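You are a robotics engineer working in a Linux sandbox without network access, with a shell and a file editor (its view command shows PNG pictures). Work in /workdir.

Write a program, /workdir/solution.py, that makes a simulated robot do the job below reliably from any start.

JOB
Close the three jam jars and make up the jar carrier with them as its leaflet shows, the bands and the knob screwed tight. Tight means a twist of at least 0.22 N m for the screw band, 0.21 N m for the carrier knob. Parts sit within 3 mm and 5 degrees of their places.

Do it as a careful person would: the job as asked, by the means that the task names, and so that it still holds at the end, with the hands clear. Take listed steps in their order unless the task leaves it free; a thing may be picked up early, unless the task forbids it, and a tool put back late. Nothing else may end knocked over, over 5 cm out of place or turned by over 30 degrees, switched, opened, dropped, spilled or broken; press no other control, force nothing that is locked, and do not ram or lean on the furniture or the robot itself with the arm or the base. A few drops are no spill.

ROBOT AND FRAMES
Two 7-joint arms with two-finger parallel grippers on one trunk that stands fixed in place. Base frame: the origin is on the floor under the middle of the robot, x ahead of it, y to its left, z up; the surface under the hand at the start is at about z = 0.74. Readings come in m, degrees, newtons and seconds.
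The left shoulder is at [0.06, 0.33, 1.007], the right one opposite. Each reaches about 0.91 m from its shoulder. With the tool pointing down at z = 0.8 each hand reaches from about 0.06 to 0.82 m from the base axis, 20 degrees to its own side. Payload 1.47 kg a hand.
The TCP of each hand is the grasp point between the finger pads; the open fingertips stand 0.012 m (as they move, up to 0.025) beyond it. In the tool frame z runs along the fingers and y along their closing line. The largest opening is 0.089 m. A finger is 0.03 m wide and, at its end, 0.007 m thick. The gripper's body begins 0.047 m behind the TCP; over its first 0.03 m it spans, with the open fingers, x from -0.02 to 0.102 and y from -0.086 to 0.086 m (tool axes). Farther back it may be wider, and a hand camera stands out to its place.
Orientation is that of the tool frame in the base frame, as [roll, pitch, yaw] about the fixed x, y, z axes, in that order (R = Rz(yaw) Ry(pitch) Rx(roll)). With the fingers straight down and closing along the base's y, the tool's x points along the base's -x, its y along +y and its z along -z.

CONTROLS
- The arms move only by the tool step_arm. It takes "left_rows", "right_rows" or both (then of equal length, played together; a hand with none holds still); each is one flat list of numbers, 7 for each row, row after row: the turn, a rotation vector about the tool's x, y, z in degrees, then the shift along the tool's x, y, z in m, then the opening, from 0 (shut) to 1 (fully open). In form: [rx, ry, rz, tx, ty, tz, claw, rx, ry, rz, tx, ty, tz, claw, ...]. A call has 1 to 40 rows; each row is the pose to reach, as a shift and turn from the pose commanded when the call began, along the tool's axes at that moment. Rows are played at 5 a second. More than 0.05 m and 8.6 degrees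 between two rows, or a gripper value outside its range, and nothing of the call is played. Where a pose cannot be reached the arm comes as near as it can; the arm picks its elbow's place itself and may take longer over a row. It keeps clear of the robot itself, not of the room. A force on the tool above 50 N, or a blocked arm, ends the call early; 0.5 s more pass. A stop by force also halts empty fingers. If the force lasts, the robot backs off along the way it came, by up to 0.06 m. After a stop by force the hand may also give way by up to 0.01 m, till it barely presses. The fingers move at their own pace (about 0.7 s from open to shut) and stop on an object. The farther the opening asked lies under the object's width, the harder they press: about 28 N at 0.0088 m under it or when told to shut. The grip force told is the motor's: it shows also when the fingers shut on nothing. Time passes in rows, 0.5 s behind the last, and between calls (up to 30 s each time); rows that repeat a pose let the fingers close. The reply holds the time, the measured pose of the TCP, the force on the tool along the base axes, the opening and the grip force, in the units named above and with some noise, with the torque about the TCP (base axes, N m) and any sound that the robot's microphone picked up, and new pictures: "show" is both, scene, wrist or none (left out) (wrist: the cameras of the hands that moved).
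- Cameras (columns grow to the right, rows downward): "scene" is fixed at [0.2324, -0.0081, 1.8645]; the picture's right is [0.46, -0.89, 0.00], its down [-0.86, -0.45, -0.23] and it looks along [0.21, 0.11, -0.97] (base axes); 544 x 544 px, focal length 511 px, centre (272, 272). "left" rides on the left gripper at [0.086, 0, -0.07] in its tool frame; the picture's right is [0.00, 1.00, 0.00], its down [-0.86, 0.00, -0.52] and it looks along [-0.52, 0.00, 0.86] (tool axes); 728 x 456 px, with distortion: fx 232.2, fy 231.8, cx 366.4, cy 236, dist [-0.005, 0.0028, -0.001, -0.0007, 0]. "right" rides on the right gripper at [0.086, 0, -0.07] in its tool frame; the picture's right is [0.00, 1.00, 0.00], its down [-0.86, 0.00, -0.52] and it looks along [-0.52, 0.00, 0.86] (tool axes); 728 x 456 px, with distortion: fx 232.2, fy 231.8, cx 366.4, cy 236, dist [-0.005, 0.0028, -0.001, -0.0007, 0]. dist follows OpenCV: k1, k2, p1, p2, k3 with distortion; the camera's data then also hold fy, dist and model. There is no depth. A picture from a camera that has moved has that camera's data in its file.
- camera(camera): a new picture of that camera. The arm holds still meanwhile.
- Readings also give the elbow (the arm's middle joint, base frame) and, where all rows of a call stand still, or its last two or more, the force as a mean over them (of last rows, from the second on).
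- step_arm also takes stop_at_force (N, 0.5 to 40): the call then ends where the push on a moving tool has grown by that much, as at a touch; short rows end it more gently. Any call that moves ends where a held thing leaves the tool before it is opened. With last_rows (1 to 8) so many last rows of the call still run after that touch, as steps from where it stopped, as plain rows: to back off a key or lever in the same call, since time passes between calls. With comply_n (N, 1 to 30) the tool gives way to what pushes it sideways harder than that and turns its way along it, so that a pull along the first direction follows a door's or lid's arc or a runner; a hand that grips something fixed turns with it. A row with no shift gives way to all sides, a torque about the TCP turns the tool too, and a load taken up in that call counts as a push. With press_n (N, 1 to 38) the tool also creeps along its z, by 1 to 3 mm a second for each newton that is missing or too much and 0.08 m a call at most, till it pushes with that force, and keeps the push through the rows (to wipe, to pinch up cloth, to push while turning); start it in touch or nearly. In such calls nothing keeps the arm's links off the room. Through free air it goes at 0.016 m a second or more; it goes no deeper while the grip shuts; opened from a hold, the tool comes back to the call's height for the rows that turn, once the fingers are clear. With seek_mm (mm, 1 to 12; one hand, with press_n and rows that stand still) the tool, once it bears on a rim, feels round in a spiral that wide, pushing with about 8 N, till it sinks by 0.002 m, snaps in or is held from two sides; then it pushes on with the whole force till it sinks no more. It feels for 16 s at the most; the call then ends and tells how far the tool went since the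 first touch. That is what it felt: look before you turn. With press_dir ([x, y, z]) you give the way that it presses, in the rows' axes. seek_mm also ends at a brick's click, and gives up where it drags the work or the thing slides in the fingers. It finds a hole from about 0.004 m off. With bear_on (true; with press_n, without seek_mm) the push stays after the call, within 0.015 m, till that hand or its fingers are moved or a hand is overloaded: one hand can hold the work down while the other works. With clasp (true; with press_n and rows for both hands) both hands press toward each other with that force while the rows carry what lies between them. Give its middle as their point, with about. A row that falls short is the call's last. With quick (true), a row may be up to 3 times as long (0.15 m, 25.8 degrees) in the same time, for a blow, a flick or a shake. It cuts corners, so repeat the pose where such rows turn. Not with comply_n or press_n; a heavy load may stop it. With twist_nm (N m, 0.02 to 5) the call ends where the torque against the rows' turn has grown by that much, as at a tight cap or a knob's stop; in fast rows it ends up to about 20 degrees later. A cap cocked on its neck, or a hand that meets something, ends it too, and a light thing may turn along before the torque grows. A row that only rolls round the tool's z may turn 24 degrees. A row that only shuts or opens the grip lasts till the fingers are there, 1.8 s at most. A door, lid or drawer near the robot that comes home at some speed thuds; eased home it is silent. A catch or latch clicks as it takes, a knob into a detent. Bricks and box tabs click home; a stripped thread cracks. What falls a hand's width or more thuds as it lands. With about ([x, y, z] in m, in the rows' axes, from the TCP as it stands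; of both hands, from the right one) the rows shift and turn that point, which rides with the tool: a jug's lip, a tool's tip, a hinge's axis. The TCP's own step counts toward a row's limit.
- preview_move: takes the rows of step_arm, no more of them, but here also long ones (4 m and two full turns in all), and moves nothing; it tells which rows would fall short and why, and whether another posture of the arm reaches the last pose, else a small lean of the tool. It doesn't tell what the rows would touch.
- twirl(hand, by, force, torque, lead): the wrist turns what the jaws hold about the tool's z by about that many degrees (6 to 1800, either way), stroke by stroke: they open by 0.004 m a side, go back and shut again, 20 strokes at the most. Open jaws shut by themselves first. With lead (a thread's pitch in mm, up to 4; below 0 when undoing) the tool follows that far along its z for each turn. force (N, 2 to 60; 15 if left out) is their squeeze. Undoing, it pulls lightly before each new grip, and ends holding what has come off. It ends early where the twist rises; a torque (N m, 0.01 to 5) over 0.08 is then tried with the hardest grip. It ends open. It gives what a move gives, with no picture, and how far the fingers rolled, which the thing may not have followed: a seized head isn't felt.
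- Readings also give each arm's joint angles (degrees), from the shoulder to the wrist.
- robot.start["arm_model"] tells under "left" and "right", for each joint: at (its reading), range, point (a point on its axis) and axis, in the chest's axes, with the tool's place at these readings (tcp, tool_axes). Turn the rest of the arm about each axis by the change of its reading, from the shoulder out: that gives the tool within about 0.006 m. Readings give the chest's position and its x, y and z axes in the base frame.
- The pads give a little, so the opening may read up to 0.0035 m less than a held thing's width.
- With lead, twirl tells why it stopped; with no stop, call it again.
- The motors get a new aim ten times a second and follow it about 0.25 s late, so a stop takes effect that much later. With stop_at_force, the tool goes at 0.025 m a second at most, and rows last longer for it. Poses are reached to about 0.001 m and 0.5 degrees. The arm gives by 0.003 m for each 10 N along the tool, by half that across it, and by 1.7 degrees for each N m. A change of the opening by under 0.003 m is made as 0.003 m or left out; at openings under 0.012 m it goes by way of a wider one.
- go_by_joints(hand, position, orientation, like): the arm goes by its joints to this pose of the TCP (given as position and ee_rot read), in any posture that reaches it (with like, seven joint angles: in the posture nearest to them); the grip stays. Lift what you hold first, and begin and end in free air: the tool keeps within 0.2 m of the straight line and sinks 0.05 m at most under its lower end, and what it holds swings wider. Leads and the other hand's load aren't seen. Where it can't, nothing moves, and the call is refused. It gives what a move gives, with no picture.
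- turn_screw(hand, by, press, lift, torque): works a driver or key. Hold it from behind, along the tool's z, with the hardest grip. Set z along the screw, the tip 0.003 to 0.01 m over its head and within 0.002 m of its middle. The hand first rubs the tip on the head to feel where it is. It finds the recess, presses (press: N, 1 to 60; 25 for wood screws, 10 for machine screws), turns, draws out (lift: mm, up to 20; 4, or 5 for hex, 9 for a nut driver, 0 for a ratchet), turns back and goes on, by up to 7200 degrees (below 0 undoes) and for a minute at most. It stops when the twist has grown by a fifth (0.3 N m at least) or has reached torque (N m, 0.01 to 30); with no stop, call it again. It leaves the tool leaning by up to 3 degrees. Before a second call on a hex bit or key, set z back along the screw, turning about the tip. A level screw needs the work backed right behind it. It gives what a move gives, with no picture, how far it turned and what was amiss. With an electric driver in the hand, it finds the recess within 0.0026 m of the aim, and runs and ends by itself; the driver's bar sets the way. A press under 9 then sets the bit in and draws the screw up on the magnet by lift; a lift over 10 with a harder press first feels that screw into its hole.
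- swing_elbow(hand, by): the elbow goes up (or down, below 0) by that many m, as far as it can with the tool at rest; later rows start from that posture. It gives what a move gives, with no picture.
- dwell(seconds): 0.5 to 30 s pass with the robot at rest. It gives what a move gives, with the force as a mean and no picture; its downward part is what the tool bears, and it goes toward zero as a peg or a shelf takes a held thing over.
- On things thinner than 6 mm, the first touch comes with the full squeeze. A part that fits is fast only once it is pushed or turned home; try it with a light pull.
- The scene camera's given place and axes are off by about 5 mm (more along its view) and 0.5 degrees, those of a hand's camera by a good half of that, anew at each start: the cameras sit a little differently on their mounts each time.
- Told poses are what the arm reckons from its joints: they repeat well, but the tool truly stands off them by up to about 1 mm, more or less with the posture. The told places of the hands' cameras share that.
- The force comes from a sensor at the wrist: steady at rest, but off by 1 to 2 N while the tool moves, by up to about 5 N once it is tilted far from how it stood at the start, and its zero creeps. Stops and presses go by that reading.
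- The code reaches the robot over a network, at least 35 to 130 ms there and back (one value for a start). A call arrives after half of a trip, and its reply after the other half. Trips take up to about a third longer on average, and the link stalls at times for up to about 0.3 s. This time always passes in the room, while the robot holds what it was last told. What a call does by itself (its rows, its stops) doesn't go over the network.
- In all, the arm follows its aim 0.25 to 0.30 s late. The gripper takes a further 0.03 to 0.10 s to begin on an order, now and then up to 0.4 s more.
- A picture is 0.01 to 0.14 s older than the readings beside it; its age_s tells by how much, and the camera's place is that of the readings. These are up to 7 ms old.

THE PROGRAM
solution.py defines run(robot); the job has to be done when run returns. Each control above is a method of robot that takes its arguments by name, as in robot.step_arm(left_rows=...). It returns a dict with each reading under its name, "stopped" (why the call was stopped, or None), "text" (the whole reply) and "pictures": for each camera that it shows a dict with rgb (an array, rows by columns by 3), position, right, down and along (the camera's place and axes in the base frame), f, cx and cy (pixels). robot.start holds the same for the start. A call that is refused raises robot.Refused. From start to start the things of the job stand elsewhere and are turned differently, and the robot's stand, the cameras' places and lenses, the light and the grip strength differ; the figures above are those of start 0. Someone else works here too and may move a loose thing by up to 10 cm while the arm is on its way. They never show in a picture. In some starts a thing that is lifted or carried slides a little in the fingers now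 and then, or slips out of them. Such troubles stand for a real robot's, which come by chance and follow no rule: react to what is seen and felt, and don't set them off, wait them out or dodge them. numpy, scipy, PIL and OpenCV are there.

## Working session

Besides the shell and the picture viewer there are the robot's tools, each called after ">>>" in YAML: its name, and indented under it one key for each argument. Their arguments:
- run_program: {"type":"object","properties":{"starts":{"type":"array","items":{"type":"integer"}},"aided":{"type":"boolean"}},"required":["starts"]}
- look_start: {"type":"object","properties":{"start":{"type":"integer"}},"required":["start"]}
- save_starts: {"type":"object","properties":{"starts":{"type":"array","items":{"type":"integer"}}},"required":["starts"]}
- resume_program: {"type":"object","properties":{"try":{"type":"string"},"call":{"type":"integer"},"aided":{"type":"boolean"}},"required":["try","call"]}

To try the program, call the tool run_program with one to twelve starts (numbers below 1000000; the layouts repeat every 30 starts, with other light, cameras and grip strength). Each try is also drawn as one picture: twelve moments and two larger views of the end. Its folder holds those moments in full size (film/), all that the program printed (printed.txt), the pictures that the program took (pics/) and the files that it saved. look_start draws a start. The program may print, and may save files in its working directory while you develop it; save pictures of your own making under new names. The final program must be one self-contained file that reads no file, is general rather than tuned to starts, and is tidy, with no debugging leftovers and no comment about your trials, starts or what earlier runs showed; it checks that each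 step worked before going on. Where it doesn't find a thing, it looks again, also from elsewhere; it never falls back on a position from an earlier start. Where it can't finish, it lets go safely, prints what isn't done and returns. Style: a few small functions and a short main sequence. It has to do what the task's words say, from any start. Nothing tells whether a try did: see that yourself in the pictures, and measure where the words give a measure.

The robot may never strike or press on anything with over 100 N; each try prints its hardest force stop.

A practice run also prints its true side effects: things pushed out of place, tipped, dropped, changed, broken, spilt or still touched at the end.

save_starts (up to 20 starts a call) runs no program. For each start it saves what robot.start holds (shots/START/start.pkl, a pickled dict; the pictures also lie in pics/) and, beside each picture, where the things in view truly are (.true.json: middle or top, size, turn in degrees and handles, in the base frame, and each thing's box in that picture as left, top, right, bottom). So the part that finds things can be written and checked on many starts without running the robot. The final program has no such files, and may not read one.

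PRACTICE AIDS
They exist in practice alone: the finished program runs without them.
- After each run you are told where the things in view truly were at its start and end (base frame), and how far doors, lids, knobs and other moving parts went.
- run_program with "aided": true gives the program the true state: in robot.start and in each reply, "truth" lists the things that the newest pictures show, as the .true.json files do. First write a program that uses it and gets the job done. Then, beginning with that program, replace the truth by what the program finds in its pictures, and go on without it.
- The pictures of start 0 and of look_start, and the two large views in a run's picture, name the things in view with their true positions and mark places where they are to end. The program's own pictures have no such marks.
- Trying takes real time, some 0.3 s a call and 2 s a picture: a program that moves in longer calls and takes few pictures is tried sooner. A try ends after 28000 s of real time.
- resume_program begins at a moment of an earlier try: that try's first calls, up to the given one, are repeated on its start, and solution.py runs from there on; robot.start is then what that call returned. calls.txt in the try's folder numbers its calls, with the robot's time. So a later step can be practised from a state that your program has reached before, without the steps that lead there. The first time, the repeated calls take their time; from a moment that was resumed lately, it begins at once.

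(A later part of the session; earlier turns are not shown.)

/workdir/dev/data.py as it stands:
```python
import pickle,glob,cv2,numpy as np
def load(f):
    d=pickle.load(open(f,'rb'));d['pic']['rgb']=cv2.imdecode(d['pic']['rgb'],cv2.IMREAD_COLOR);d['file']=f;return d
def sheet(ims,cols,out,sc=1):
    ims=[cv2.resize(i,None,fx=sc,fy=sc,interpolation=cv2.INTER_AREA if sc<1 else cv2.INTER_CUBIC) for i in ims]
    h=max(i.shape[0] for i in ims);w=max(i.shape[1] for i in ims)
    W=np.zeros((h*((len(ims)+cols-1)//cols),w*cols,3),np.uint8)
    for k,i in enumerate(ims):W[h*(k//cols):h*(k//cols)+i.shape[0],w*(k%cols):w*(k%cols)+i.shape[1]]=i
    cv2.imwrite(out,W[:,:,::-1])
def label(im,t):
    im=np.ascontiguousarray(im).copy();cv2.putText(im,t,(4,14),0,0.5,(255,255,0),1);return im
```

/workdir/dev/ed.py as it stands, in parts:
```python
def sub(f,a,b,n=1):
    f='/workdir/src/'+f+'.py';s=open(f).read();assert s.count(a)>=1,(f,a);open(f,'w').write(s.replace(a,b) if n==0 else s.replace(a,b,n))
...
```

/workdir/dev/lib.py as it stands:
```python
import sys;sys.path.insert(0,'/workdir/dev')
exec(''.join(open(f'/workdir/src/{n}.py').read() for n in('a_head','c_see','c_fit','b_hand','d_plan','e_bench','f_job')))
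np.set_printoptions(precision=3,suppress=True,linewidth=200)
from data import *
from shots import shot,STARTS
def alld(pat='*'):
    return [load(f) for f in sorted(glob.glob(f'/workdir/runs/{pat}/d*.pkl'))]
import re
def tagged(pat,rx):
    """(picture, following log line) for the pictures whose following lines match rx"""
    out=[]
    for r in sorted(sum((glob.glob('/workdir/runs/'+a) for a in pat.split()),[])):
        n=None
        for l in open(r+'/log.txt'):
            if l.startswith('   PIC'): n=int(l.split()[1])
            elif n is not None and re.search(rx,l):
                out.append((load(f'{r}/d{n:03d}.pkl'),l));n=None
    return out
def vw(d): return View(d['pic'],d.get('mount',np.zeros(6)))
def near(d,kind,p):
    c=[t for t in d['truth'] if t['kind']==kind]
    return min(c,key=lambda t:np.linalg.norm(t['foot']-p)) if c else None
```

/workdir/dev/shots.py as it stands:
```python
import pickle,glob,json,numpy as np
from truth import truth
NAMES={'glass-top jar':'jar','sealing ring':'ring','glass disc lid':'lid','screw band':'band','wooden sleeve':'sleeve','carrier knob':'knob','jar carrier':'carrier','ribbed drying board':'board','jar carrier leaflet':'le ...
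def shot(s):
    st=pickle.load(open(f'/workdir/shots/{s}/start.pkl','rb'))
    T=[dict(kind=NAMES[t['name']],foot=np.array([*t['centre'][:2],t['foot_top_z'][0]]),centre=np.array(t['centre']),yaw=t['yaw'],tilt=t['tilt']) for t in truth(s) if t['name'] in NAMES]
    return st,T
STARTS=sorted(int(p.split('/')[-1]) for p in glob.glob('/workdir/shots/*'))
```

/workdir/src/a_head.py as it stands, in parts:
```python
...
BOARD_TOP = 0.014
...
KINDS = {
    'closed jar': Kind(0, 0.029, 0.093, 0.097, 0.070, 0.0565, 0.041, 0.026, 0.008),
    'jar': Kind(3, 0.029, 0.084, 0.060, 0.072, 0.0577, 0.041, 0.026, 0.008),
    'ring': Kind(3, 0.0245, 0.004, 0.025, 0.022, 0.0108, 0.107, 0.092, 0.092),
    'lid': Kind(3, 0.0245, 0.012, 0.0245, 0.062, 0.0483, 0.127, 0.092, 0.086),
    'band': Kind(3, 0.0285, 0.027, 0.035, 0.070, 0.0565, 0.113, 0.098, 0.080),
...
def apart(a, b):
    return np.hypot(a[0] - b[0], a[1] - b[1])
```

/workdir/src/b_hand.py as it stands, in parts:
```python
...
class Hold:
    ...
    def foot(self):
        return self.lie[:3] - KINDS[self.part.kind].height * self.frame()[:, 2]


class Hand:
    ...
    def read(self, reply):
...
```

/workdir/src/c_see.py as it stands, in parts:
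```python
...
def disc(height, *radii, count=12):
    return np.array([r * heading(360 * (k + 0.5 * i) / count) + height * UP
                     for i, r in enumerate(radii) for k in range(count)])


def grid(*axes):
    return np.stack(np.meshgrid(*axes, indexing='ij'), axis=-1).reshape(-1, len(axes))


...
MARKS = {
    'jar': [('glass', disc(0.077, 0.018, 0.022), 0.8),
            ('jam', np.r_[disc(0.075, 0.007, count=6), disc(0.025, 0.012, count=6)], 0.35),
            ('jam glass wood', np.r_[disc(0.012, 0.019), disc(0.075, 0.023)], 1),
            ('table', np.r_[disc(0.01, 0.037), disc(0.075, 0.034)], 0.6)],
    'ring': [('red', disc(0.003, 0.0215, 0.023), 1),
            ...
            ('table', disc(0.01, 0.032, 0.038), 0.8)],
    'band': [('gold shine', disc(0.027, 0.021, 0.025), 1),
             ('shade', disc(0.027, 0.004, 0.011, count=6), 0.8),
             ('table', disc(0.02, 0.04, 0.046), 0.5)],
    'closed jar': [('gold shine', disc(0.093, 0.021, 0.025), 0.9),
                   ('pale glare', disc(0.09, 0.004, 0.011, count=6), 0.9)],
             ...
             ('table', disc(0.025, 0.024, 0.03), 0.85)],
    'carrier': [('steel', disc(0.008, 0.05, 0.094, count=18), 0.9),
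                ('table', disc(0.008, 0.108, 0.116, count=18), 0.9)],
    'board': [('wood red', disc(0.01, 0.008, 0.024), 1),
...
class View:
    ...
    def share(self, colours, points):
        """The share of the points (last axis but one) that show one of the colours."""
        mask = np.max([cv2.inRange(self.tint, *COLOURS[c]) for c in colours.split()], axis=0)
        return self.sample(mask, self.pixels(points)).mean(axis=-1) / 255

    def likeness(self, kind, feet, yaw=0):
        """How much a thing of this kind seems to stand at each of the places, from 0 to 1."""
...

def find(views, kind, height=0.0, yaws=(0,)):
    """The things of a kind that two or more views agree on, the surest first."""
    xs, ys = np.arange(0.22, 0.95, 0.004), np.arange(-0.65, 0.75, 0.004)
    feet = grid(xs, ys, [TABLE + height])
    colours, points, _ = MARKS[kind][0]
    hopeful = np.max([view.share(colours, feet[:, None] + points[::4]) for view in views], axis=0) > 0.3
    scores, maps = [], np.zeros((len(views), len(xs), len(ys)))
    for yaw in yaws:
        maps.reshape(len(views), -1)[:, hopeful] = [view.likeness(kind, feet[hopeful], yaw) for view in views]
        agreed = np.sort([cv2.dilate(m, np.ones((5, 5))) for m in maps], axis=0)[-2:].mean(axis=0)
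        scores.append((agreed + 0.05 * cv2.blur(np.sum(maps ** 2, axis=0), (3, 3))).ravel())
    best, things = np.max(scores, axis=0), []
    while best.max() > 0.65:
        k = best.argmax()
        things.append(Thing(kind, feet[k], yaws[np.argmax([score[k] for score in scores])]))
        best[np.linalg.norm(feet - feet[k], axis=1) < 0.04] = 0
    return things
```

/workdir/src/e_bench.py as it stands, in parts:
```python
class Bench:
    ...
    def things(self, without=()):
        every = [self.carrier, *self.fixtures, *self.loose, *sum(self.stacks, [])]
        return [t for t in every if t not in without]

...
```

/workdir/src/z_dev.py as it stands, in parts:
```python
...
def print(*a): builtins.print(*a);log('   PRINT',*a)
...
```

View /workdir/t.png

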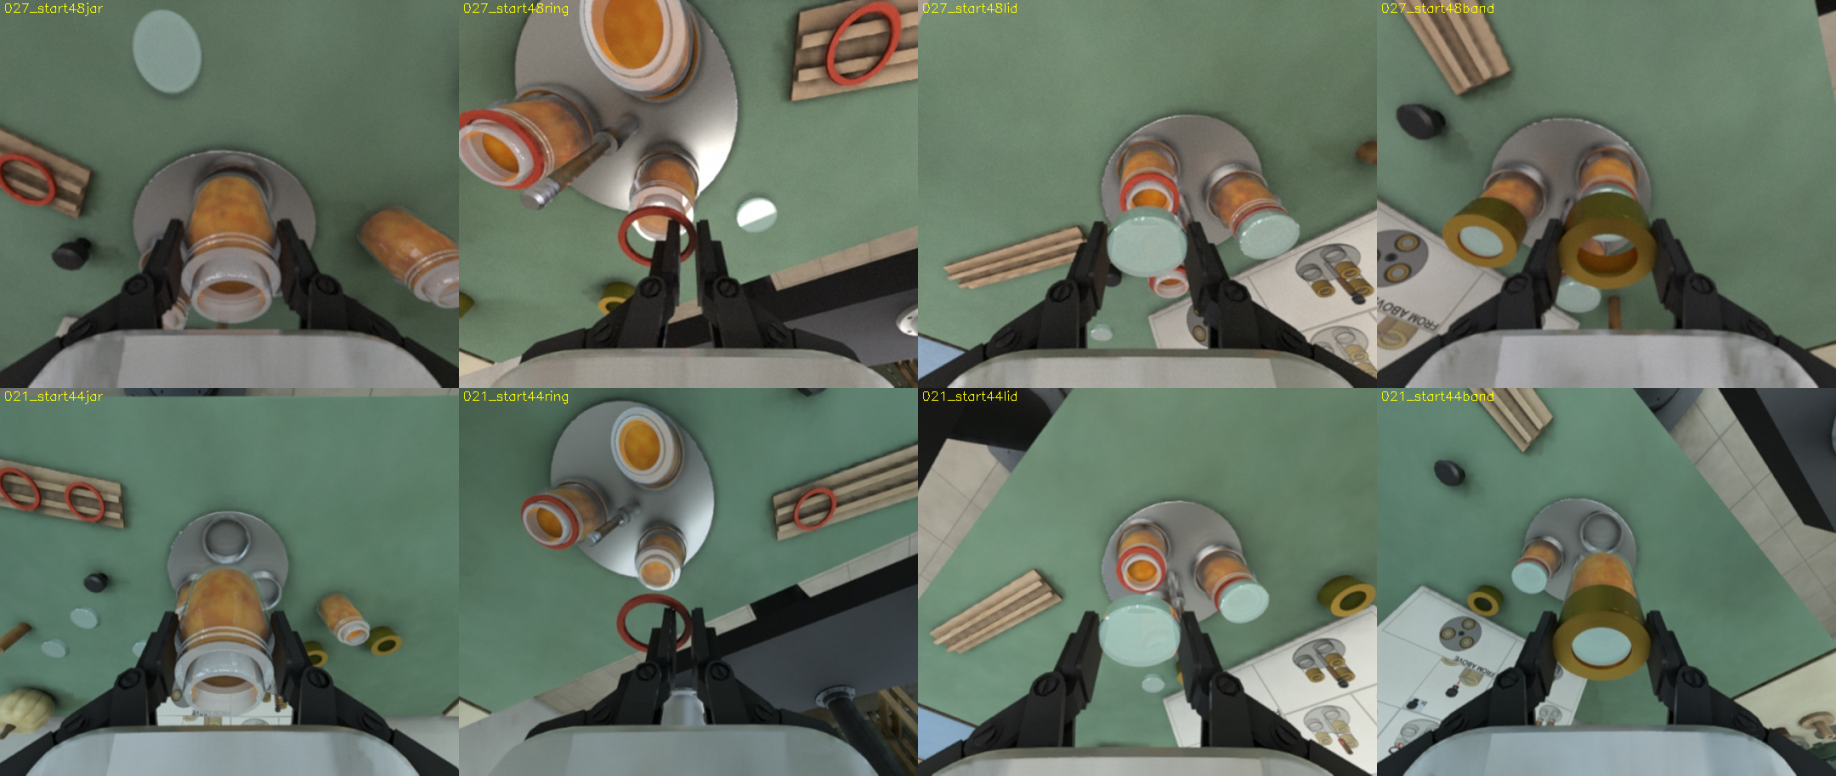

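```bash
cd /workdir && grep -h "HEIGHT knob" runs/0[12]*/log.txt | cut -c1-120; cat dev/p3.py; cat dev/s3.py; cat dev/ed.py
```

```text
   HEIGHT knob [0.5056 0.1339 0.8756] share 0.62 [0.505 0.135 0.875]
   HEIGHT knob [ 0.6638 -0.011   0.8739] share 0.61 [ 0.663 -0.011  0.875]
   HEIGHT knob [0.5094 0.0828 0.8764] share 0.67 [0.51  0.083 0.875]
   HEIGHT knob [0.56   0.0319 0.8768] share 0.66 [0.561 0.032 0.875]
   HEIGHT knob [0.5608 0.1195 0.876 ] share 0.66 [0.561 0.119 0.875]
   HEIGHT knob [0.508  0.1098 0.876 ] share 0.66 [0.507 0.111 0.875]
   HEIGHT knob [0.6142 0.0937 0.876 ] share 0.67 [0.615 0.094 0.875]
   HEIGHT knob [0.4807 0.1533 0.8752] share 0.59 [0.481 0.154 0.875]
   HEIGHT knob [0.5089 0.1067 0.8755] share 0.70 [0.509 0.107 0.875]
   HEIGHT knob [ 0.458  -0.0149  0.8766] share 0.62 [ 0.458 -0.014  0.875]
from lib import *
# survey check on logged runs: groups of pictures tagged survey
for r in sorted(sum((glob.glob('/workdir/runs/'+a) for a in sys.argv[1:]),[])):
    V=[];T={};n=0
    for f in sorted(glob.glob(r+'/d*.pkl')):
        d=load(f)
        if not d['tag'].startswith('survey'): V=[];T={};continue
        V.append(vw(d))
        for t in d['truth']: T[t['kind'],tuple(t['foot'].round(2))]=t
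        if d['cam']=='scene':
            n+=1
            if n<=2:
              car=[t for t in T.values() if t['kind']=='carrier'][0]
              out=[]
              for k in list(KINDS)[1:]:
                F=[t for t in find(V,k,BOARD_TOP*(k=='ring')) if apart(t.foot,car['foot'])>0.104]
                tr=[t for t in T.values() if t['kind']==k and apart(t['foot'],car['foot'])>0.1]
                for i,x in enumerate(F):
                    e=min([apart(x.foot,t['foot']) for t in tr] or [9])
                    if e>0.012: out.append(f'FALSE {k}#{i}/{len(tr)} {x.foot[:2]}')
                for t in tr:
                    if min([apart(x.foot,t['foot']) for x in F] or [9])>0.012: out.append(f'MISS {k} {t["foot"][:2]} tilt {t["tilt"]}')
              print(r[14:],len(V),out)
            V=[];T={}
from lib import *
import collections
L=tagged('021* 020* 026*',r'LOC .* check_seated')
nxt={'jar':'ring','ring':'lid','lid':'band'}
Z={'jar':0.748,'ring':0.822,'lid':0.826,'band':0.820,'sleeve':0.815,'knob':0.882,'closed jar':0.748}
def marks(v,kind,f):
    return [round(float(v.share(c,f+p)),2) for c,p,a in MARKS[kind] if 'table' not in c]
D=collections.defaultdict(list)
for d,l in L:
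    m=re.search(r'LOC (closed jar|\w+) \S+ \[ *(\S+) +(\S+) +(\S+) *\] share (\S+)',l)
    if not m: continue
    k=m[1];f=np.array([float(m[2]),float(m[3]),float(m[4])]);v=vw(d)
    D[k].append(marks(v,k,f)+[float(m[5])])
    if k in nxt:
        g=level(f,Z[nxt[k]]);c,s=fit_edges(v,outline(v,nxt[k],g),g,sideways(0.002))
        D['no '+nxt[k]].append(marks(v,nxt[k],g+c[:3])+[s])
for k,a in D.items():
    a=np.array(a);print(k,len(a));print('   ',np.percentile(a,[0,5,50,95,100],axis=0).T.round(2).tolist())
def sub(f,a,b,n=1):
    f='/workdir/src/'+f+'.py';s=open(f).read();assert s.count(a)>=1,(f,a);open(f,'w').write(s.replace(a,b) if n==0 else s.replace(a,b,n))
def between(f,a,b,new):
    f='/workdir/src/'+f+'.py';s=open(f).read();i=s.index(a);j=s.index(b,i) if b else len(s);open(f,'w').write(s[:i]+new+s[j:])
```

```bash
cd /workdir && cat > dev/p4.py <<'EOF'
from lib import *
import collections
def surveys(pats):
  for r in sorted(sum((glob.glob('/workdir/runs/'+a) for a in pats),[])):
    V=[];T={};D=[]
    for f in sorted(glob.glob(r+'/d*.pkl')):
        d=pickle.load(open(f,'rb'))
        if not d['tag'].startswith('survey'): V=[];T={};D=[];continue
        D.append(f)
        for t in d['truth']: T[t['kind'],tuple(t['foot'].round(2))]=t
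        if d['cam']=='scene':
            yield r[14:],D,list(T.values())
            D=[];T={}
if __name__=='__main__':
  S=collections.defaultdict(list)
  for r,D,T in surveys(sys.argv[1:]):
    V=[vw(load(f)) for f in D]
    car=[t for t in T if t['kind']=='carrier'][0]
    for k in list(KINDS)[1:]:
        F=[t for t in find(V,k,BOARD_TOP*(k=='ring')) if apart(t.foot,car['foot'])>0.104]
        tr=[t for t in T if t['kind']==k]
        for i,x in enumerate(F):
            e=min([apart(x.foot,t['foot']) for t in tr] or [9])
            pts=x.foot+MARKS[k][0][1]
            bare=[round(float(v.share('table',pts)),1) for v in V]
            like=[round(float(v.likeness(k,x.foot+grid(*[np.linspace(-.008,.008,5)]*2,[0])).max()),1) for v in V]
            S[k,e<0.012].append((sum(b>0.8 for b in bare),sum(l>0.5 for l in like)))
            if e>0.012: print(r,len(V),'FALSE',k,i,x.foot[:2],bare,like)
  for k in sorted(S): print(k,sorted(collections.Counter(S[k]).items()))
EOF
timeout 560 python dev/p4.py '027*' '026*' '021*' 2>&1 | cut -c1-220 | tail -70
```

```text
021_start49 7 FALSE lid 2 [0.752 0.198] [0.0, 0.0, 0.0, 0.0, 0.0, 0.0, 0.2] [0.6, 0.0, 0.6, 0.5, 0.0, 0.5, 0.6]
021_start49 7 FALSE lid 2 [0.512 0.15 ] [0.7, 0.0, 0.6, 0.1, 0.0, 0.0, 0.8] [0.0, 0.0, 0.5, 0.0, 0.0, 0.8, 0.0]
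021_start49 7 FALSE lid 3 [0.752 0.198] [0.0, 0.0, 0.0, 0.0, 0.0, 0.0, 0.2] [0.0, 0.5, 0.6, 0.0, 0.5, 0.6, 0.6]
021_start60 7 FALSE lid 3 [ 0.716 -0.046] [0.1, 0.2, 0.1, 0.1, 0.1, 0.1, 0.1] [0.3, 0.5, 0.6, 0.4, 0.5, 0.7, 0.6]
021_start60 7 FALSE lid 4 [0.736 0.338] [0.1, 0.3, 0.1, 0.0, 0.0, 0.1, 0.0] [0.0, 0.6, 0.5, 0.0, 0.0, 0.5, 0.6]
021_start60 7 FALSE lid 3 [0.736 0.338] [0.2, 0.0, 0.2, 0.0, 0.0, 0.2, 0.0] [0.6, 0.0, 0.5, 0.0, 0.0, 0.5, 0.6]
026_start45 7 FALSE lid 3 [ 0.804 -0.198] [0.0, 0.1, 0.0, 0.0, 0.1, 0.0, 0.1] [0.0, 0.5, 0.5, 0.0, 0.6, 0.5, 0.7]
026_start45 7 FALSE lid 2 [ 0.808 -0.202] [0.0, 0.1, 0.0, 0.0, 0.0, 0.0, 0.1] [0.0, 0.5, 0.5, 0.0, 0.6, 0.5, 0.7]
026_start45 7 FALSE lid 3 [0.38  0.058] [0.6, 0.0, 0.5, 0.5, 0.1, 0.0, 0.6] [0.0, 0.0, 0.5, 0.0, 0.0, 0.7, 0.0]
026_start47 7 FALSE lid 3 [ 0.8   -0.046] [0.0, 0.2, 0.2, 0.0, 0.0, 0.1, 0.1] [0.0, 0.4, 0.5, 0.0, 0.4, 0.6, 0.7]
026_start47 7 FALSE lid 4 [0.812 0.338] [0.0, 0.1, 0.0, 0.0, 0.0, 0.0, 0.1] [0.0, 0.7, 0.5, 0.0, 0.0, 0.5, 0.6]
026_start47 7 FALSE lid 3 [0.808 0.338] [0.0, 0.1, 0.0, 0.0, 0.0, 0.1, 0.1] [0.0, 0.6, 0.5, 0.0, 0.0, 0.5, 0.7]
026_start47 7 FALSE lid 4 [ 0.804 -0.046] [0.0, 0.0, 0.0, 0.0, 0.0, 0.1, 0.0] [0.0, 0.5, 0.5, 0.0, 0.5, 0.6, 0.7]
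026_start47 7 FALSE lid 3 [0.808 0.338] [0.0, 0.1, 0.0, 0.0, 0.0, 0.1, 0.1] [0.0, 0.7, 0.0, 0.0, 0.0, 0.5, 0.7]
026_start47 7 FALSE lid 4 [ 0.804 -0.046] [0.0, 0.0, 0.0, 0.0, 0.0, 0.1, 0.0] [0.0, 0.5, 0.0, 0.0, 0.5, 0.6, 0.7]
026_start47 7 FALSE lid 3 [0.812 0.342] [0.0, 0.0, 0.0, 0.0, 0.0, 0.0, 0.1] [0.0, 0.7, 0.5, 0.0, 0.0, 0.5, 0.7]
026_start47 7 FALSE lid 4 [ 0.804 -0.046] [0.0, 0.0, 0.0, 0.0, 0.1, 0.1, 0.0] [0.0, 0.5, 0.5, 0.0, 0.5, 0.6, 0.7]
027_start31 7 FALSE lid 3 [0.864 0.258] [0.0, 0.0, 0.0, 0.0, 0.0, 0.0, 0.1] [0.0, 0.6, 0.0, 0.0, 0.0, 0.0, 0.7]
027_start47 7 FALSE lid 3 [ 0.804 -0.046] [0.0, 0.1, 0.1, 0.0, 0.0, 0.1, 0.0] [0.0, 0.5, 0.5, 0.0, 0.4, 0.7, 0.7]
027_start47 7 FALSE lid 4 [0.812 0.338] [0.0, 0.1, 0.0, 0.0, 0.0, 0.0, 0.1] [0.0, 0.7, 0.5, 0.0, 0.0, 0.5, 0.7]
027_start47 7 FALSE lid 0 [ 0.804 -0.046] [0.0, 0.0, 0.0, 0.0, 0.0, 0.1, 0.0] [0.0, 0.4, 0.5, 0.0, 0.4, 0.6, 0.6]
027_start47 7 FALSE lid 1 [0.808 0.338] [0.0, 0.1, 0.0, 0.0, 0.0, 0.1, 0.1] [0.0, 0.6, 0.5, 0.0, 0.0, 0.5, 0.6]
027_start47 7 FALSE lid 0 [ 0.804 -0.046] [0.0, 0.0, 0.0, 0.0, 0.0, 0.1, 0.0] [0.0, 0.4, 0.5, 0.0, 0.4, 0.6, 0.6]
027_start47 7 FALSE lid 1 [0.812 0.342] [0.0, 0.1, 0.0, 0.0, 0.0, 0.0, 0.1] [0.0, 0.6, 0.5, 0.0, 0.0, 0.5, 0.6]
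027_start47 7 FALSE lid 0 [ 0.804 -0.046] [0.0, 0.0, 0.0, 0.0, 0.0, 0.1, 0.0] [0.0, 0.4, 0.6, 0.0, 0.5, 0.6, 0.6]
027_start47 7 FALSE lid 1 [0.808 0.338] [0.0, 0.1, 0.0, 0.0, 0.0, 0.1, 0.1] [0.0, 0.6, 0.5, 0.0, 0.0, 0.5, 0.6]
027_start48 7 FALSE lid 3 [ 0.408 -0.318] [0.0, 0.3, 0.7, 1.0, 0.9, 0.9, 1.0] [0.0, 0.8, 0.5, 0.2, 0.3, 0.3, 0.0]
027_start48 7 FALSE lid 4 [0.792 0.134] [0.0, 0.1, 0.1, 0.0, 0.1, 0.1, 0.2] [0.0, 0.5, 0.5, 0.0, 0.4, 0.6, 0.6]
027_start49 7 FALSE lid 3 [0.752 0.194] [0.0, 0.0, 0.0, 0.0, 0.0, 0.0, 0.1] [0.0, 0.6, 0.6, 0.0, 0.5, 0.6, 0.6]
027_start49 7 FALSE lid 2 [0.752 0.198] [0.0, 0.0, 0.0, 0.0, 0.0, 0.0, 0.2] [0.0, 0.6, 0.6, 0.0, 0.5, 0.6, 0.6]
027_start49 7 FALSE lid 2 [0.752 0.198] [0.0, 0.0, 0.0, 0.0, 0.0, 0.0, 0.2] [0.6, 0.0, 0.6, 0.5, 0.0, 0.5, 0.6]
027_start49 7 FALSE lid 2 [0.752 0.198] [0.0, 0.0, 0.0, 0.0, 0.0, 0.0, 0.2] [0.0, 0.6, 0.6, 0.0, 0.5, 0.6, 0.6]
027_start49 7 FALSE lid 2 [0.756 0.198] [0.0, 0.0, 0.0, 0.0, 0.0, 0.0, 0.1] [0.6, 0.0, 0.6, 0.5, 0.0, 0.5, 0.7]
027_start49 7 FALSE lid 2 [0.752 0.198] [0.0, 0.0, 0.0, 0.0, 0.0, 0.0, 0.2] [0.0, 0.6, 0.6, 0.0, 0.5, 0.6, 0.6]
027_start49 7 FALSE lid 2 [0.752 0.198] [0.0, 0.0, 0.0, 0.0, 0.0, 0.0, 0.2] [0.6, 0.0, 0.6, 0.5, 0.0, 0.5, 0.6]
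027_start60 7 FALSE jar 2 [0.348 0.53 ] [0.4, 0.2, 0.0, 0.0, 0.0, 0.4, 0.2] [0.8, 0.7, 0.9, 0.0, 0.0, 0.8, 0.9]
027_start60 7 FALSE lid 3 [ 0.712 -0.046] [0.2, 0.3, 0.2, 0.1, 0.2, 0.2, 0.1] [0.3, 0.4, 0.6, 0.4, 0.5, 0.6, 0.6]
027_start60 7 FALSE lid 4 [0.736 0.338] [0.1, 0.2, 0.1, 0.0, 0.0, 0.1, 0.0] [0.0, 0.6, 0.5, 0.0, 0.0, 0.5, 0.6]
027_start60 7 FALSE lid 3 [ 0.712 -0.05 ] [0.2, 0.2, 0.2, 0.2, 0.2, 0.1, 0.1] [0.3, 0.5, 0.6, 0.4, 0.5, 0.7, 0.6]
027_start60 7 FALSE lid 3 [ 0.712 -0.05 ] [0.2, 0.2, 0.1, 0.2, 0.2, 0.1, 0.1] [0.3, 0.5, 0.6, 0.4, 0.5, 0.6, 0.6]
027_start60 7 FALSE lid 0 [ 0.712 -0.05 ] [0.1, 0.2, 0.2, 0.1, 0.2, 0.2, 0.1] [0.2, 0.5, 0.6, 0.4, 0.5, 0.6, 0.6]
027_start60 7 FALSE lid 1 [0.528 0.19 ] [0.6, 0.6, 0.5, 0.0, 0.0, 0.0, 0.4] [0.0, 0.3, 0.5, 0.0, 0.0, 0.8, 0.2]
027_start60 7 FALSE lid 0 [ 0.712 -0.05 ] [0.2, 0.2, 0.1, 0.2, 0.2, 0.1, 0.1] [0.4, 0.4, 0.6, 0.4, 0.5, 0.6, 0.6]
027_start60 7 FALSE lid 1 [0.528 0.19 ] [0.6, 0.6, 0.5, 0.0, 0.0, 0.0, 0.3] [0.0, 0.3, 0.5, 0.0, 0.0, 0.7, 0.2]
027_start60 7 FALSE lid 0 [ 0.712 -0.05 ] [0.2, 0.2, 0.2, 0.2, 0.2, 0.1, 0.1] [0.3, 0.5, 0.6, 0.4, 0.4, 0.6, 0.6]
027_start60 7 FALSE lid 1 [0.528 0.19 ] [0.6, 0.6, 0.5, 0.0, 0.0, 0.0, 0.3] [0.0, 0.2, 0.5, 0.0, 0.0, 0.7, 0.2]
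027_start61 7 FALSE lid 3 [0.864 0.254] [0.0, 0.0, 0.0, 0.0, 0.0, 0.0, 0.0] [0.0, 0.6, 0.0, 0.0, 0.0, 0.0, 0.7]
027_start61 7 FALSE lid 3 [0.86  0.254] [0.0, 0.0, 0.0, 0.0, 0.0, 0.0, 0.0] [0.0, 0.6, 0.0, 0.0, 0.0, 0.0, 0.7]
027_start61 7 FALSE lid 3 [0.86  0.258] [0.0, 0.0, 0.0, 0.0, 0.0, 0.1, 0.1] [0.0, 0.0, 0.6, 0.0, 0.0, 0.5, 0.7]
027_start61 7 FALSE lid 3 [0.86  0.254] [0.0, 0.0, 0.0, 0.0, 0.0, 0.0, 0.0] [0.0, 0.6, 0.0, 0.0, 0.0, 0.0, 0.7]
027_start61 7 FALSE lid 3 [0.86  0.258] [0.0, 0.0, 0.0, 0.0, 0.0, 0.1, 0.1] [0.0, 0.0, 0.6, 0.0, 0.0, 0.5, 0.7]
027_start61 7 FALSE lid 3 [0.86  0.254] [0.0, 0.0, 0.0, 0.0, 0.0, 0.0, 0.0] [0.0, 0.6, 0.0, 0.0, 0.0, 0.0, 0.7]
027_start61 7 FALSE lid 3 [0.86  0.258] [0.0, 0.0, 0.0, 0.0, 0.0, 0.1, 0.1] [0.0, 0.0, 0.6, 0.0, 0.0, 0.5, 0.7]
027_start61 7 FALSE lid 3 [0.86  0.258] [0.0, 0.0, 0.0, 0.0, 0.0, 0.1, 0.1] [0.0, 0.0, 0.6, 0.0, 0.0, 0.5, 0.7]
027_start62 7 FALSE lid 3 [ 0.8  -0.17] [0.0, 0.0, 0.0, 0.0, 0.0, 0.0, 0.2] [0.0, 0.5, 0.6, 0.0, 0.6, 0.6, 0.6]
027_start62 7 FALSE lid 0 [0.6  0.13] [0.5, 0.6, 0.6, 0.0, 0.3, 0.1, 0.2] [0.0, 0.0, 0.4, 0.0, 0.0, 0.7, 0.5]
027_start62 7 FALSE lid 0 [0.6  0.13] [0.5, 0.6, 0.6, 0.0, 0.4, 0.1, 0.2] [0.0, 0.0, 0.4, 0.0, 0.0, 0.7, 0.5]
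027_start62 7 FALSE lid 0 [0.6  0.13] [0.5, 0.6, 0.6, 0.0, 0.4, 0.1, 0.2] [0.0, 0.0, 0.4, 0.0, 0.0, 0.8, 0.5]
027_start63 7 FALSE lid 3 [0.796 0.258] [0.0, 0.0, 0.0, 0.0, 0.0, 0.0, 0.2] [0.0, 0.6, 0.6, 0.0, 0.2, 0.5, 0.7]
('band', np.True_) [((0, 3), 4), ((0, 4), 69), ((0, 5), 66), ((0, 6), 57), ((0, 7), 6)]
('jar', np.False_) [((0, 5), 1)]
('jar', np.True_) [((0, 2), 1), ((0, 3), 6), ((0, 4), 19), ((0, 5), 33), ((0, 6), 5)]
('knob', np.False_) [((2, 1), 2)]
('knob', np.True_) [((0, 5), 22), ((0, 6), 34), ((0, 7), 11), ((1, 6), 4)]
('lid', np.False_) [((0, 1), 10), ((0, 2), 38), ((0, 3), 31), ((0, 4), 7), ((3, 1), 1), ((4, 1), 4), ((5, 1), 1)]
('lid', np.True_) [((0, 3), 1), ((0, 4), 18), ((0, 5), 44), ((0, 6), 57), ((0, 7), 47)]
('ring', np.False_) [((0, 1), 3)]
('ring', np.True_) [((0, 3), 1), ((0, 4), 6), ((0, 5), 29), ((0, 6), 49), ((0, 7), 13)]
('sleeve', np.False_) [((2, 1), 1)]
('sleeve', np.True_) [((0, 3), 2), ((0, 4), 49), ((0, 5), 11), ((0, 6), 9)]
```

```bash
cd /workdir && cat > dev/p5.py <<'EOF'
from p4 import *
import inspect
src=open('/workdir/src/c_see.py').read();src=src[src.index('def find'):].replace('        best[np.linalg','        things[-1].score=best[k]\n        best[np.linalg')
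exec(src)
S=collections.defaultdict(list);seen=collections.Counter()
for r,D,T in surveys(sys.argv[1:]):
    seen[r]+=1
    if seen[r]>2: continue
    V=[vw(load(f)) for f in D]
    car=[t for t in T if t['kind']=='carrier'][0]
    for k in list(KINDS)[1:]+['carrier']:
        F=[t for t in find(V,k,BOARD_TOP*(k=='ring')) if apart(t.foot,car['foot'])>0.104 or k=='carrier']
        tr=[t for t in T if t['kind']==k]
        for i,x in enumerate(F):
            e=min([apart(x.foot,t['foot']) for t in tr] or [9])
            S[k,bool(e<0.012)].append(x.score)
for k in sorted(S): print(k,len(S[k]),np.sort(S[k])[:8] if k[1] else np.sort(S[k])[-8:])
EOF
cd dev; timeout 560 python p5.py '027*' '026*' '021*' '020*' 2>&1 | cut -c1-220 | tail -70
```

```text
('band', True) 132 [1.053 1.071 1.075 1.079 1.083 1.088 1.089 1.089]
('carrier', False) 149 [0.794 0.794 0.81  0.813 0.885 0.891 0.93  0.941]
('carrier', True) 44 [0.734 0.792 0.82  0.824 0.853 0.858 0.86  0.877]
('jar', False) 1 [0.905]
('jar', True) 87 [0.892 0.906 0.911 0.913 0.921 0.922 0.927 0.936]
('knob', False) 2 [0.703 0.718]
('knob', True) 46 [1.106 1.111 1.113 1.119 1.126 1.128 1.132 1.136]
('lid', False) 55 [0.701 0.706 0.707 0.707 0.71  0.712 0.726 0.817]
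('lid', True) 123 [1.071 1.081 1.11  1.114 1.13  1.144 1.153 1.154]
('ring', False) 3 [0.664 0.684 0.712]
('ring', True) 109 [0.893 1.026 1.031 1.032 1.039 1.042 1.046 1.047]
('sleeve', False) 1 [0.687]
('sleeve', True) 45 [1.018 1.023 1.031 1.037 1.042 1.046 1.047 1.05 ]
```

```bash
cd /workdir && cat > dev/p6.py <<'EOF'
from p4 import *
src=open('/workdir/src/c_see.py').read();src=src[src.index('def find'):].replace('        best[np.linalg','        things[-1].score=best[k]\n        best[np.linalg')
exec(src)
seen=collections.Counter()
for r,D,T in surveys(sys.argv[1:]):
    seen[r]+=1
    if seen[r]>3: continue
    V=[vw(load(f)) for f in D]
    car=[t for t in T if t['kind']=='carrier'][0]
    F=find(V,'carrier')
    print(r,len(V),[(round(x.score,2),round(apart(x.foot,car['foot']),3)) for x in F[:4]])
EOF
cd dev; timeout 560 python p6.py '027*' '026*' '021*' '020*' 2>&1 | sed 's/np.float64//g;s/[()]//g' | cut -c1-220 | tail -70
```

```text
020_start31 7 [1.3, 0.001, 0.75, 0.041, 0.74, 0.039, 0.69, 0.04]
020_start31 7 [1.25, 0.001, 0.68, 0.041]
020_start31 7 [1.27, 0.001, 0.69, 0.042, 0.65, 0.042]
020_start34 7 [1.22, 0.002, 0.79, 0.04, 0.75, 0.043, 0.74, 0.039]
020_start34 7 [1.26, 0.002, 0.76, 0.044, 0.74, 0.038, 0.74, 0.041]
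020_start36 7 [1.26, 0.004, 0.77, 0.039, 0.74, 0.04, 0.73, 0.043]
020_start36 7 [0.79, 0.004]
020_start36 7 [0.71, 0.004]
020_start38 7 [1.23, 0.004, 0.73, 0.041, 0.72, 0.044, 0.72, 0.037]
020_start38 7 []
020_start38 7 [0.67, 0.002]
020_start39 7 [1.27, 0.002, 0.81, 0.04, 0.75, 0.038, 0.75, 0.044]
020_start39 7 [1.2, 0.004, 0.7, 0.036, 0.69, 0.044, 0.67, 0.041]
020_start39 7 [0.76, 0.004]
020_start40 7 [1.31, 0.006, 0.79, 0.036, 0.77, 0.045, 0.76, 0.035]
020_start40 7 [0.85, 0.002]
021_start41 7 [1.26, 0.002, 0.81, 0.042, 0.77, 0.039, 0.77, 0.038]
021_start42 7 [1.27, 0.001, 0.76, 0.04, 0.76, 0.041, 0.74, 0.039]
021_start43 7 [1.26, 0.007, 0.93, 0.035, 0.77, 0.035, 0.76, 0.043]
021_start43 7 [0.82, 0.004]
021_start44 7 [1.23, 0.004, 0.94, 0.036, 0.77, 0.045, 0.75, 0.038]
021_start44 7 [0.78, 0.012]
021_start45 7 [1.28, 0.004, 0.79, 0.044, 0.76, 0.038, 0.72, 0.046]
021_start45 7 [0.95, 0.001]
021_start45 7 [0.9, 0.001]
021_start46 7 [1.28, 0.001, 0.77, 0.041, 0.73, 0.043, 0.73, 0.039]
021_start47 7 [1.26, 0.004, 0.76, 0.037, 0.76, 0.04, 0.73, 0.045]
021_start47 7 [1.19, 0.002]
021_start47 7 [1.21, 0.002]
021_start48 7 [1.3, 0.003, 0.77, 0.041, 0.74, 0.037, 0.74, 0.043]
021_start48 7 [0.91, 0.003]
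021_start49 7 [1.3, 0.002, 0.77, 0.04, 0.77, 0.043, 0.74, 0.038]
021_start49 7 [1.22, 0.002, 0.68, 0.038, 0.66, 0.042]
021_start49 7 [0.86, 0.002]
021_start60 7 [1.27, 0.004, 0.89, 0.038, 0.75, 0.037, 0.74, 0.043]
021_start60 7 [0.88, 0.004]
021_start60 7 [0.93, 0.0]
026_start45 7 [1.28, 0.004, 0.79, 0.044, 0.76, 0.036, 0.74, 0.052]
026_start45 7 [0.86, 0.002]
026_start47 7 [1.26, 0.004, 0.77, 0.037, 0.75, 0.04, 0.73, 0.042]
026_start47 7 [0.89, 0.002]
026_start47 7 [0.87, 0.002]
027_start31 7 [1.3, 0.001, 0.75, 0.042, 0.75, 0.04, 0.72, 0.041]
027_start47 7 [1.26, 0.004, 0.76, 0.037, 0.75, 0.04, 0.73, 0.04]
027_start47 7 [0.73, 0.002]
027_start47 7 [0.76, 0.002]
027_start48 7 [1.3, 0.003, 0.75, 0.043, 0.75, 0.039, 0.74, 0.039]
027_start49 7 [1.3, 0.002, 0.77, 0.043, 0.76, 0.04, 0.73, 0.038]
027_start49 7 [0.86, 0.002]
027_start49 7 [0.83, 0.002]
027_start60 7 [1.26, 0.004, 0.89, 0.037, 0.75, 0.037, 0.73, 0.042]
027_start60 7 [1.05, 0.001, 0.66, 0.039]
027_start60 7 [0.85, 0.004]
027_start61 7 [1.27, 0.004, 0.74, 0.042, 0.73, 0.041, 0.72, 0.045]
027_start61 7 [0.88, 0.001]
027_start61 7 [0.86, 0.001]
027_start62 7 [1.31, 0.003, 0.75, 0.038, 0.74, 0.04, 0.74, 0.043]
027_start62 7 [0.82, 0.001]
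027_start62 7 [0.84, 0.003]
027_start63 7 [1.27, 0.002, 0.77, 0.041, 0.76, 0.04, 0.75, 0.043]
```

```bash
cd /workdir && PYTHONPATH=dev python - <<'EOF'
from ed import *
sub('c_see',"""    'carrier': [('steel', disc(0.008, 0.05, 0.094, count=18), 0.9),
                ('table', disc(0.008, 0.108, 0.116, count=18), 0.9)],""","""    'carrier': [('steel jam glass gold pale red', disc(0.008, 0.05, 0.094, count=18), 0.9),
                ('table', disc(0.008, 0.108, 0.116, count=18), 0.85)],""")
sub('c_see',"best.max() > 0.65","best.max() > 0.75")
sub('c_see',"'band': [('gold shine', ","'band': [('gold shine glare', ")
sub('c_see',"'closed jar': [('gold shine', ","'closed jar': [('gold shine glare', ")
EOF
cat > dev/p6.py <<'EOF'
from p4 import *
src=open('/workdir/src/c_see.py').read();src=src[src.index('def find'):].replace('        best[np.linalg','        things[-1].score=best[k]\n        best[np.linalg')
exec(src)
seen=collections.Counter()
for r,D,T in surveys(sys.argv[1:]):
    seen[r]+=1
    if seen[r]>2: continue
    V=[vw(load(f)) for f in D]
    car=[t for t in T if t['kind']=='carrier'][0]
    F=find(V,'carrier')
    B=find(V,'board',yaws=range(0,180,4)) if seen[r]==1 else []
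    Lf=find(V,'leaflet',yaws=range(-21,22,3)) if seen[r]==1 else []
    bt=[t for t in T if t['kind']=='band']
    print(r,len(V),[(round(x.score,2),round(apart(x.foot,car['foot']),3)) for x in F[:2]],'board',[round(x.score,2) for x in B[:1]],'leaf',[round(x.score,2) for x in Lf[:1]],
     'band',[(round(x.score,2),min(apart(x.foot,t['foot']) for t in bt)<0.012) for x in find(V,'band')],'cj',[(round(x.score,2),min(apart(x.foot,t['foot']) for t in bt)<0.012) for x in find(V,'closed jar')])
EOF
cd dev; timeout 570 python p6.py '027*' '026*' '020*' 2>&1 | sed 's/np.float64//g;s/np.True_/T/g;s/np.False_/F/g;s/[()]//g' | cut -c1-220 | tail -70
```

```text
020_start31 7 [1.31, 0.001, 0.8, 0.041] board [1.21] leaf [0.99] band [1.17, T, 1.13, T, 1.12, T] cj [1.15, F, 1.12, F, 1.12, F, 1.12, F, 1.1, F, 1.1, F, 1.1, F, 1.1, F, 1.09, F, 1.09, F, 1.04, F, 1.03, F, 1.02, F, 1.01,
020_start31 7 [1.3, 0.004, 0.77, 0.041] board [] leaf [] band [1.19, T, 1.14, T, 1.13, T] cj [1.15, F, 1.12, F, 1.12, F, 1.12, F, 1.1, F, 1.1, F, 1.1, F, 1.1, F, 1.09, F, 1.06, F, 1.05, F, 1.05, F, 1.03, F, 1.02, F, 0.99
020_start34 7 [1.24, 0.002, 0.85, 0.04] board [1.21] leaf [1.02] band [1.13, T, 1.12, T, 1.12, T] cj [1.14, F, 1.1, F, 1.1, F, 1.1, F, 1.1, F, 1.1, F, 1.09, F, 1.07, F, 1.05, F, 1.03, F, 1.02, F, 0.99, F, 0.98, F, 0.98, 
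020_start34 7 [1.27, 0.002, 0.82, 0.044] board [] leaf [] band [1.2, T, 1.18, T, 1.15, T] cj [1.13, F, 1.11, F, 1.1, F, 1.1, F, 1.1, F, 1.1, F, 1.09, F, 1.09, F, 1.08, F, 1.07, F, 1.06, F, 1.05, F, 1.03, F, 0.96, F, 0.96
020_start36 7 [1.28, 0.004, 0.82, 0.039] board [1.2] leaf [0.96] band [1.14, T, 1.12, T, 1.07, T] cj [1.15, F, 1.15, F, 1.1, F, 1.1, F, 1.1, F, 1.1, F, 1.1, F, 1.09, F, 1.09, F, 1.07, F, 1.02, F, 1.02, F, 1.01, F, 0.96, 
020_start36 7 [1.15, 0.004] board [] leaf [] band [1.19, T, 1.16, T, 1.1, T] cj [1.15, F, 1.15, F, 1.11, F, 1.1, F, 1.1, F, 1.1, F, 1.1, F, 1.1, F, 1.09, F, 1.07, F, 0.99, F, 0.98, F, 0.96, F, 0.93, F, 0.92, F, 0.92, F, 
020_start38 7 [1.24, 0.004, 0.78, 0.041] board [1.14] leaf [1.01] band [1.12, T, 1.1, T, 1.09, T] cj [1.15, F, 1.15, F, 1.13, F, 1.12, F, 1.12, F, 1.12, F, 1.11, F, 1.1, F, 1.1, F, 1.1, F, 1.1, F, 1.1, F, 1.09, F, 1.09, 
020_start38 7 [1.07, 0.002] board [] leaf [] band [] cj [1.18, T, 1.16, T, 1.16, T, 1.15, F, 1.15, F, 1.14, F, 1.13, F, 1.11, F, 1.1, F, 1.1, F, 1.1, F, 1.1, F, 1.1, F, 1.1, F, 1.1, F, 1.1, F, 1.1, F, 1.09, F, 1.09, F, 1
020_start39 7 [1.28, 0.002, 0.86, 0.04] board [1.19] leaf [0.99] band [1.18, T, 1.13, T, 1.12, T] cj [1.15, F, 1.15, F, 1.15, F, 1.13, F, 1.13, F, 1.12, F, 1.1, F, 1.1, F, 1.1, F, 1.1, F, 1.1, F, 1.1, F, 1.1, F, 1.1, F, 
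020_start39 7 [1.25, 0.004, 0.81, 0.044] board [] leaf [] band [1.18, T, 1.14, T, 1.14, T] cj [1.15, F, 1.15, F, 1.15, F, 1.14, F, 1.13, F, 1.12, F, 1.1, F, 1.1, F, 1.1, F, 1.1, F, 1.1, F, 1.1, F, 1.1, F, 1.1, F, 1.1, F,
020_start40 7 [1.32, 0.006, 0.84, 0.036] board [1.19] leaf [0.98] band [1.16, T, 1.12, T, 1.11, T] cj [1.15, F, 1.15, F, 1.15, F, 1.15, F, 1.15, F, 1.15, F, 1.14, F, 1.13, F, 1.13, F, 1.12, F, 1.11, F, 1.1, F, 1.1, F, 1.
020_start40 7 [1.21, 0.002] board [] leaf [] band [1.15, T, 1.14, T, 1.13, T] cj [1.15, F, 1.15, F, 1.15, F, 1.15, F, 1.15, F, 1.15, F, 1.15, F, 1.15, F, 1.13, F, 1.13, F, 1.11, F, 1.11, F, 1.11, F, 1.11, F, 1.11, F, 1.1
026_start45 7 [1.29, 0.004, 0.85, 0.044] board [1.19] leaf [1.03] band [1.18, T, 1.16, T, 1.15, T] cj [1.13, F, 1.12, F, 1.12, F, 1.1, F, 1.1, F, 1.1, F, 1.1, F, 1.1, F, 1.1, F, 1.1, F, 1.1, F, 1.1, F, 1.1, F, 1.1, F, 1.
026_start45 7 [1.16, 0.002] board [] leaf [] band [1.2, T, 1.17, T, 1.17, T] cj [1.13, F, 1.12, F, 1.12, F, 1.11, F, 1.1, F, 1.1, F, 1.1, F, 1.1, F, 1.1, F, 1.1, F, 1.1, F, 1.1, F, 1.1, F, 1.1, F, 1.1, F, 1.1, F, 1.1, F,
026_start47 7 [1.28, 0.004, 0.84, 0.037] board [1.17] leaf [0.99] band [1.14, T, 1.12, T, 1.12, T] cj [1.15, F, 1.15, F, 1.13, F, 1.11, F, 1.11, F, 1.1, F, 1.1, F, 1.1, F, 1.1, F, 1.1, F, 1.1, F, 1.1, F, 1.09, F, 1.09, F
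026_start47 7 [1.18, 0.002] board [] leaf [] band [1.16, T, 1.14, T, 1.13, T] cj [1.15, F, 1.15, F, 1.15, F, 1.14, F, 1.11, F, 1.11, F, 1.11, F, 1.11, F, 1.1, F, 1.1, F, 1.1, F, 1.1, F, 1.08, F, 1.07, F, 1.07, F, 1.06, F
027_start31 7 [1.31, 0.001, 0.8, 0.042] board [1.2] leaf [0.98] band [1.17, T, 1.13, T, 1.12, T] cj [1.15, F, 1.12, F, 1.12, F, 1.12, F, 1.1, F, 1.1, F, 1.1, F, 1.1, F, 1.09, F, 1.08, F, 1.07, F, 1.04, F, 1.04, F, 1.01, 
027_start47 7 [1.28, 0.004, 0.83, 0.037] board [1.17] leaf [1.01] band [1.15, T, 1.12, T, 1.12, T] cj [1.15, F, 1.15, F, 1.13, F, 1.11, F, 1.11, F, 1.1, F, 1.1, F, 1.1, F, 1.1, F, 1.1, F, 1.1, F, 1.1, F, 1.09, F, 1.09, F
027_start47 7 [1.12, 0.002] board [] leaf [] band [1.13, T, 1.13, T] cj [1.15, F, 1.15, F, 1.14, F, 1.13, F, 1.11, F, 1.1, F, 1.1, F, 1.1, F, 1.1, F, 1.1, F, 1.1, F, 1.1, F, 1.09, T, 1.08, F, 1.08, F, 1.07, F, 1.06, F, 1
027_start48 7 [1.32, 0.003, 0.81, 0.043] board [1.19] leaf [1.04] band [1.13, T, 1.12, T, 1.12, T] cj [1.15, F, 1.14, F, 1.13, F, 1.13, F, 1.13, F, 1.13, F, 1.1, F, 1.1, F, 1.1, F, 1.1, F, 1.1, F, 1.1, F, 1.1, F, 1.1, F,
027_start49 7 [1.31, 0.002, 0.82, 0.043] board [1.21] leaf [1.02] band [1.17, T, 1.16, T, 1.09, T] cj [1.21, F, 1.18, F, 1.17, F, 1.16, F, 1.15, F, 1.14, F, 1.13, F, 1.13, F, 1.12, F, 1.12, F, 1.11, F, 1.11, F, 1.11, F, 
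027_start49 7 [1.19, 0.002] board [] leaf [] band [1.19, T, 1.19, T, 1.11, T] cj [1.21, F, 1.18, F, 1.17, F, 1.17, F, 1.15, F, 1.14, F, 1.13, F, 1.12, F, 1.12, F, 1.12, F, 1.11, F, 1.11, F, 1.11, F, 1.1, F, 1.1, F, 1.1, 
027_start60 7 [1.28, 0.004, 0.94, 0.038] board [1.15] leaf [1.01] band [1.17, T, 1.14, T, 1.14, T] cj [1.25, F, 1.23, F, 1.18, F, 1.16, F, 1.16, F, 1.15, F, 1.15, F, 1.14, F, 1.13, F, 1.12, F, 1.11, F, 1.1, F, 1.1, F, 1.
027_start60 7 [1.22, 0.001, 0.85, 0.039] board [] leaf [] band [1.17, T, 1.15, T, 1.14, T] cj [1.25, F, 1.23, F, 1.18, F, 1.15, F, 1.15, F, 1.15, F, 1.15, F, 1.15, F, 1.11, F, 1.1, F, 1.1, F, 1.1, F, 1.1, F, 1.1, F, 1.1,
027_start61 7 [1.29, 0.004, 0.79, 0.042] board [1.24] leaf [0.98] band [1.16, T, 1.12, T, 1.12, T] cj [1.15, F, 1.13, F, 1.12, F, 1.1, F, 1.1, F, 1.1, F, 1.1, F, 1.1, F, 1.1, F, 1.1, F, 1.1, F, 1.09, F, 1.08, F, 1.07, F,
027_start61 7 [1.2, 0.001] board [] leaf [] band [1.18, T, 1.14, T, 1.14, T] cj [1.15, F, 1.12, F, 1.12, F, 1.11, F, 1.11, F, 1.1, F, 1.1, F, 1.1, F, 1.09, F, 1.08, F, 1.08, F, 1.07, F, 1.05, F, 1.02, F, 1.0, F, 1.0, F, 
027_start62 7 [1.32, 0.003, 0.8, 0.038] board [1.23] leaf [0.98] band [1.19, T, 1.15, T, 1.11, T] cj [1.14, F, 1.14, F, 1.13, F, 1.13, F, 1.11, F, 1.11, F, 1.11, F, 1.1, F, 1.1, F, 1.1, F, 1.1, F, 1.1, F, 1.1, F, 1.09, F
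027_start62 7 [1.2, 0.001] board [] leaf [] band [1.14, T, 1.1, T] cj [1.15, F, 1.14, F, 1.13, F, 1.13, F, 1.12, F, 1.11, F, 1.11, F, 1.1, F, 1.1, F, 1.1, F, 1.1, F, 1.1, F, 1.08, F, 1.08, F, 1.08, T, 1.08, F, 1.08, F, 1
027_start63 7 [1.28, 0.002, 0.82, 0.04] board [1.22] leaf [1.02] band [1.18, T, 1.16, T, 1.15, T] cj [1.15, F, 1.15, F, 1.15, F, 1.14, F, 1.14, F, 1.14, F, 1.14, F, 1.14, F, 1.12, F, 1.12, F, 1.11, F, 1.1, F, 1.1, F, 1.1
```

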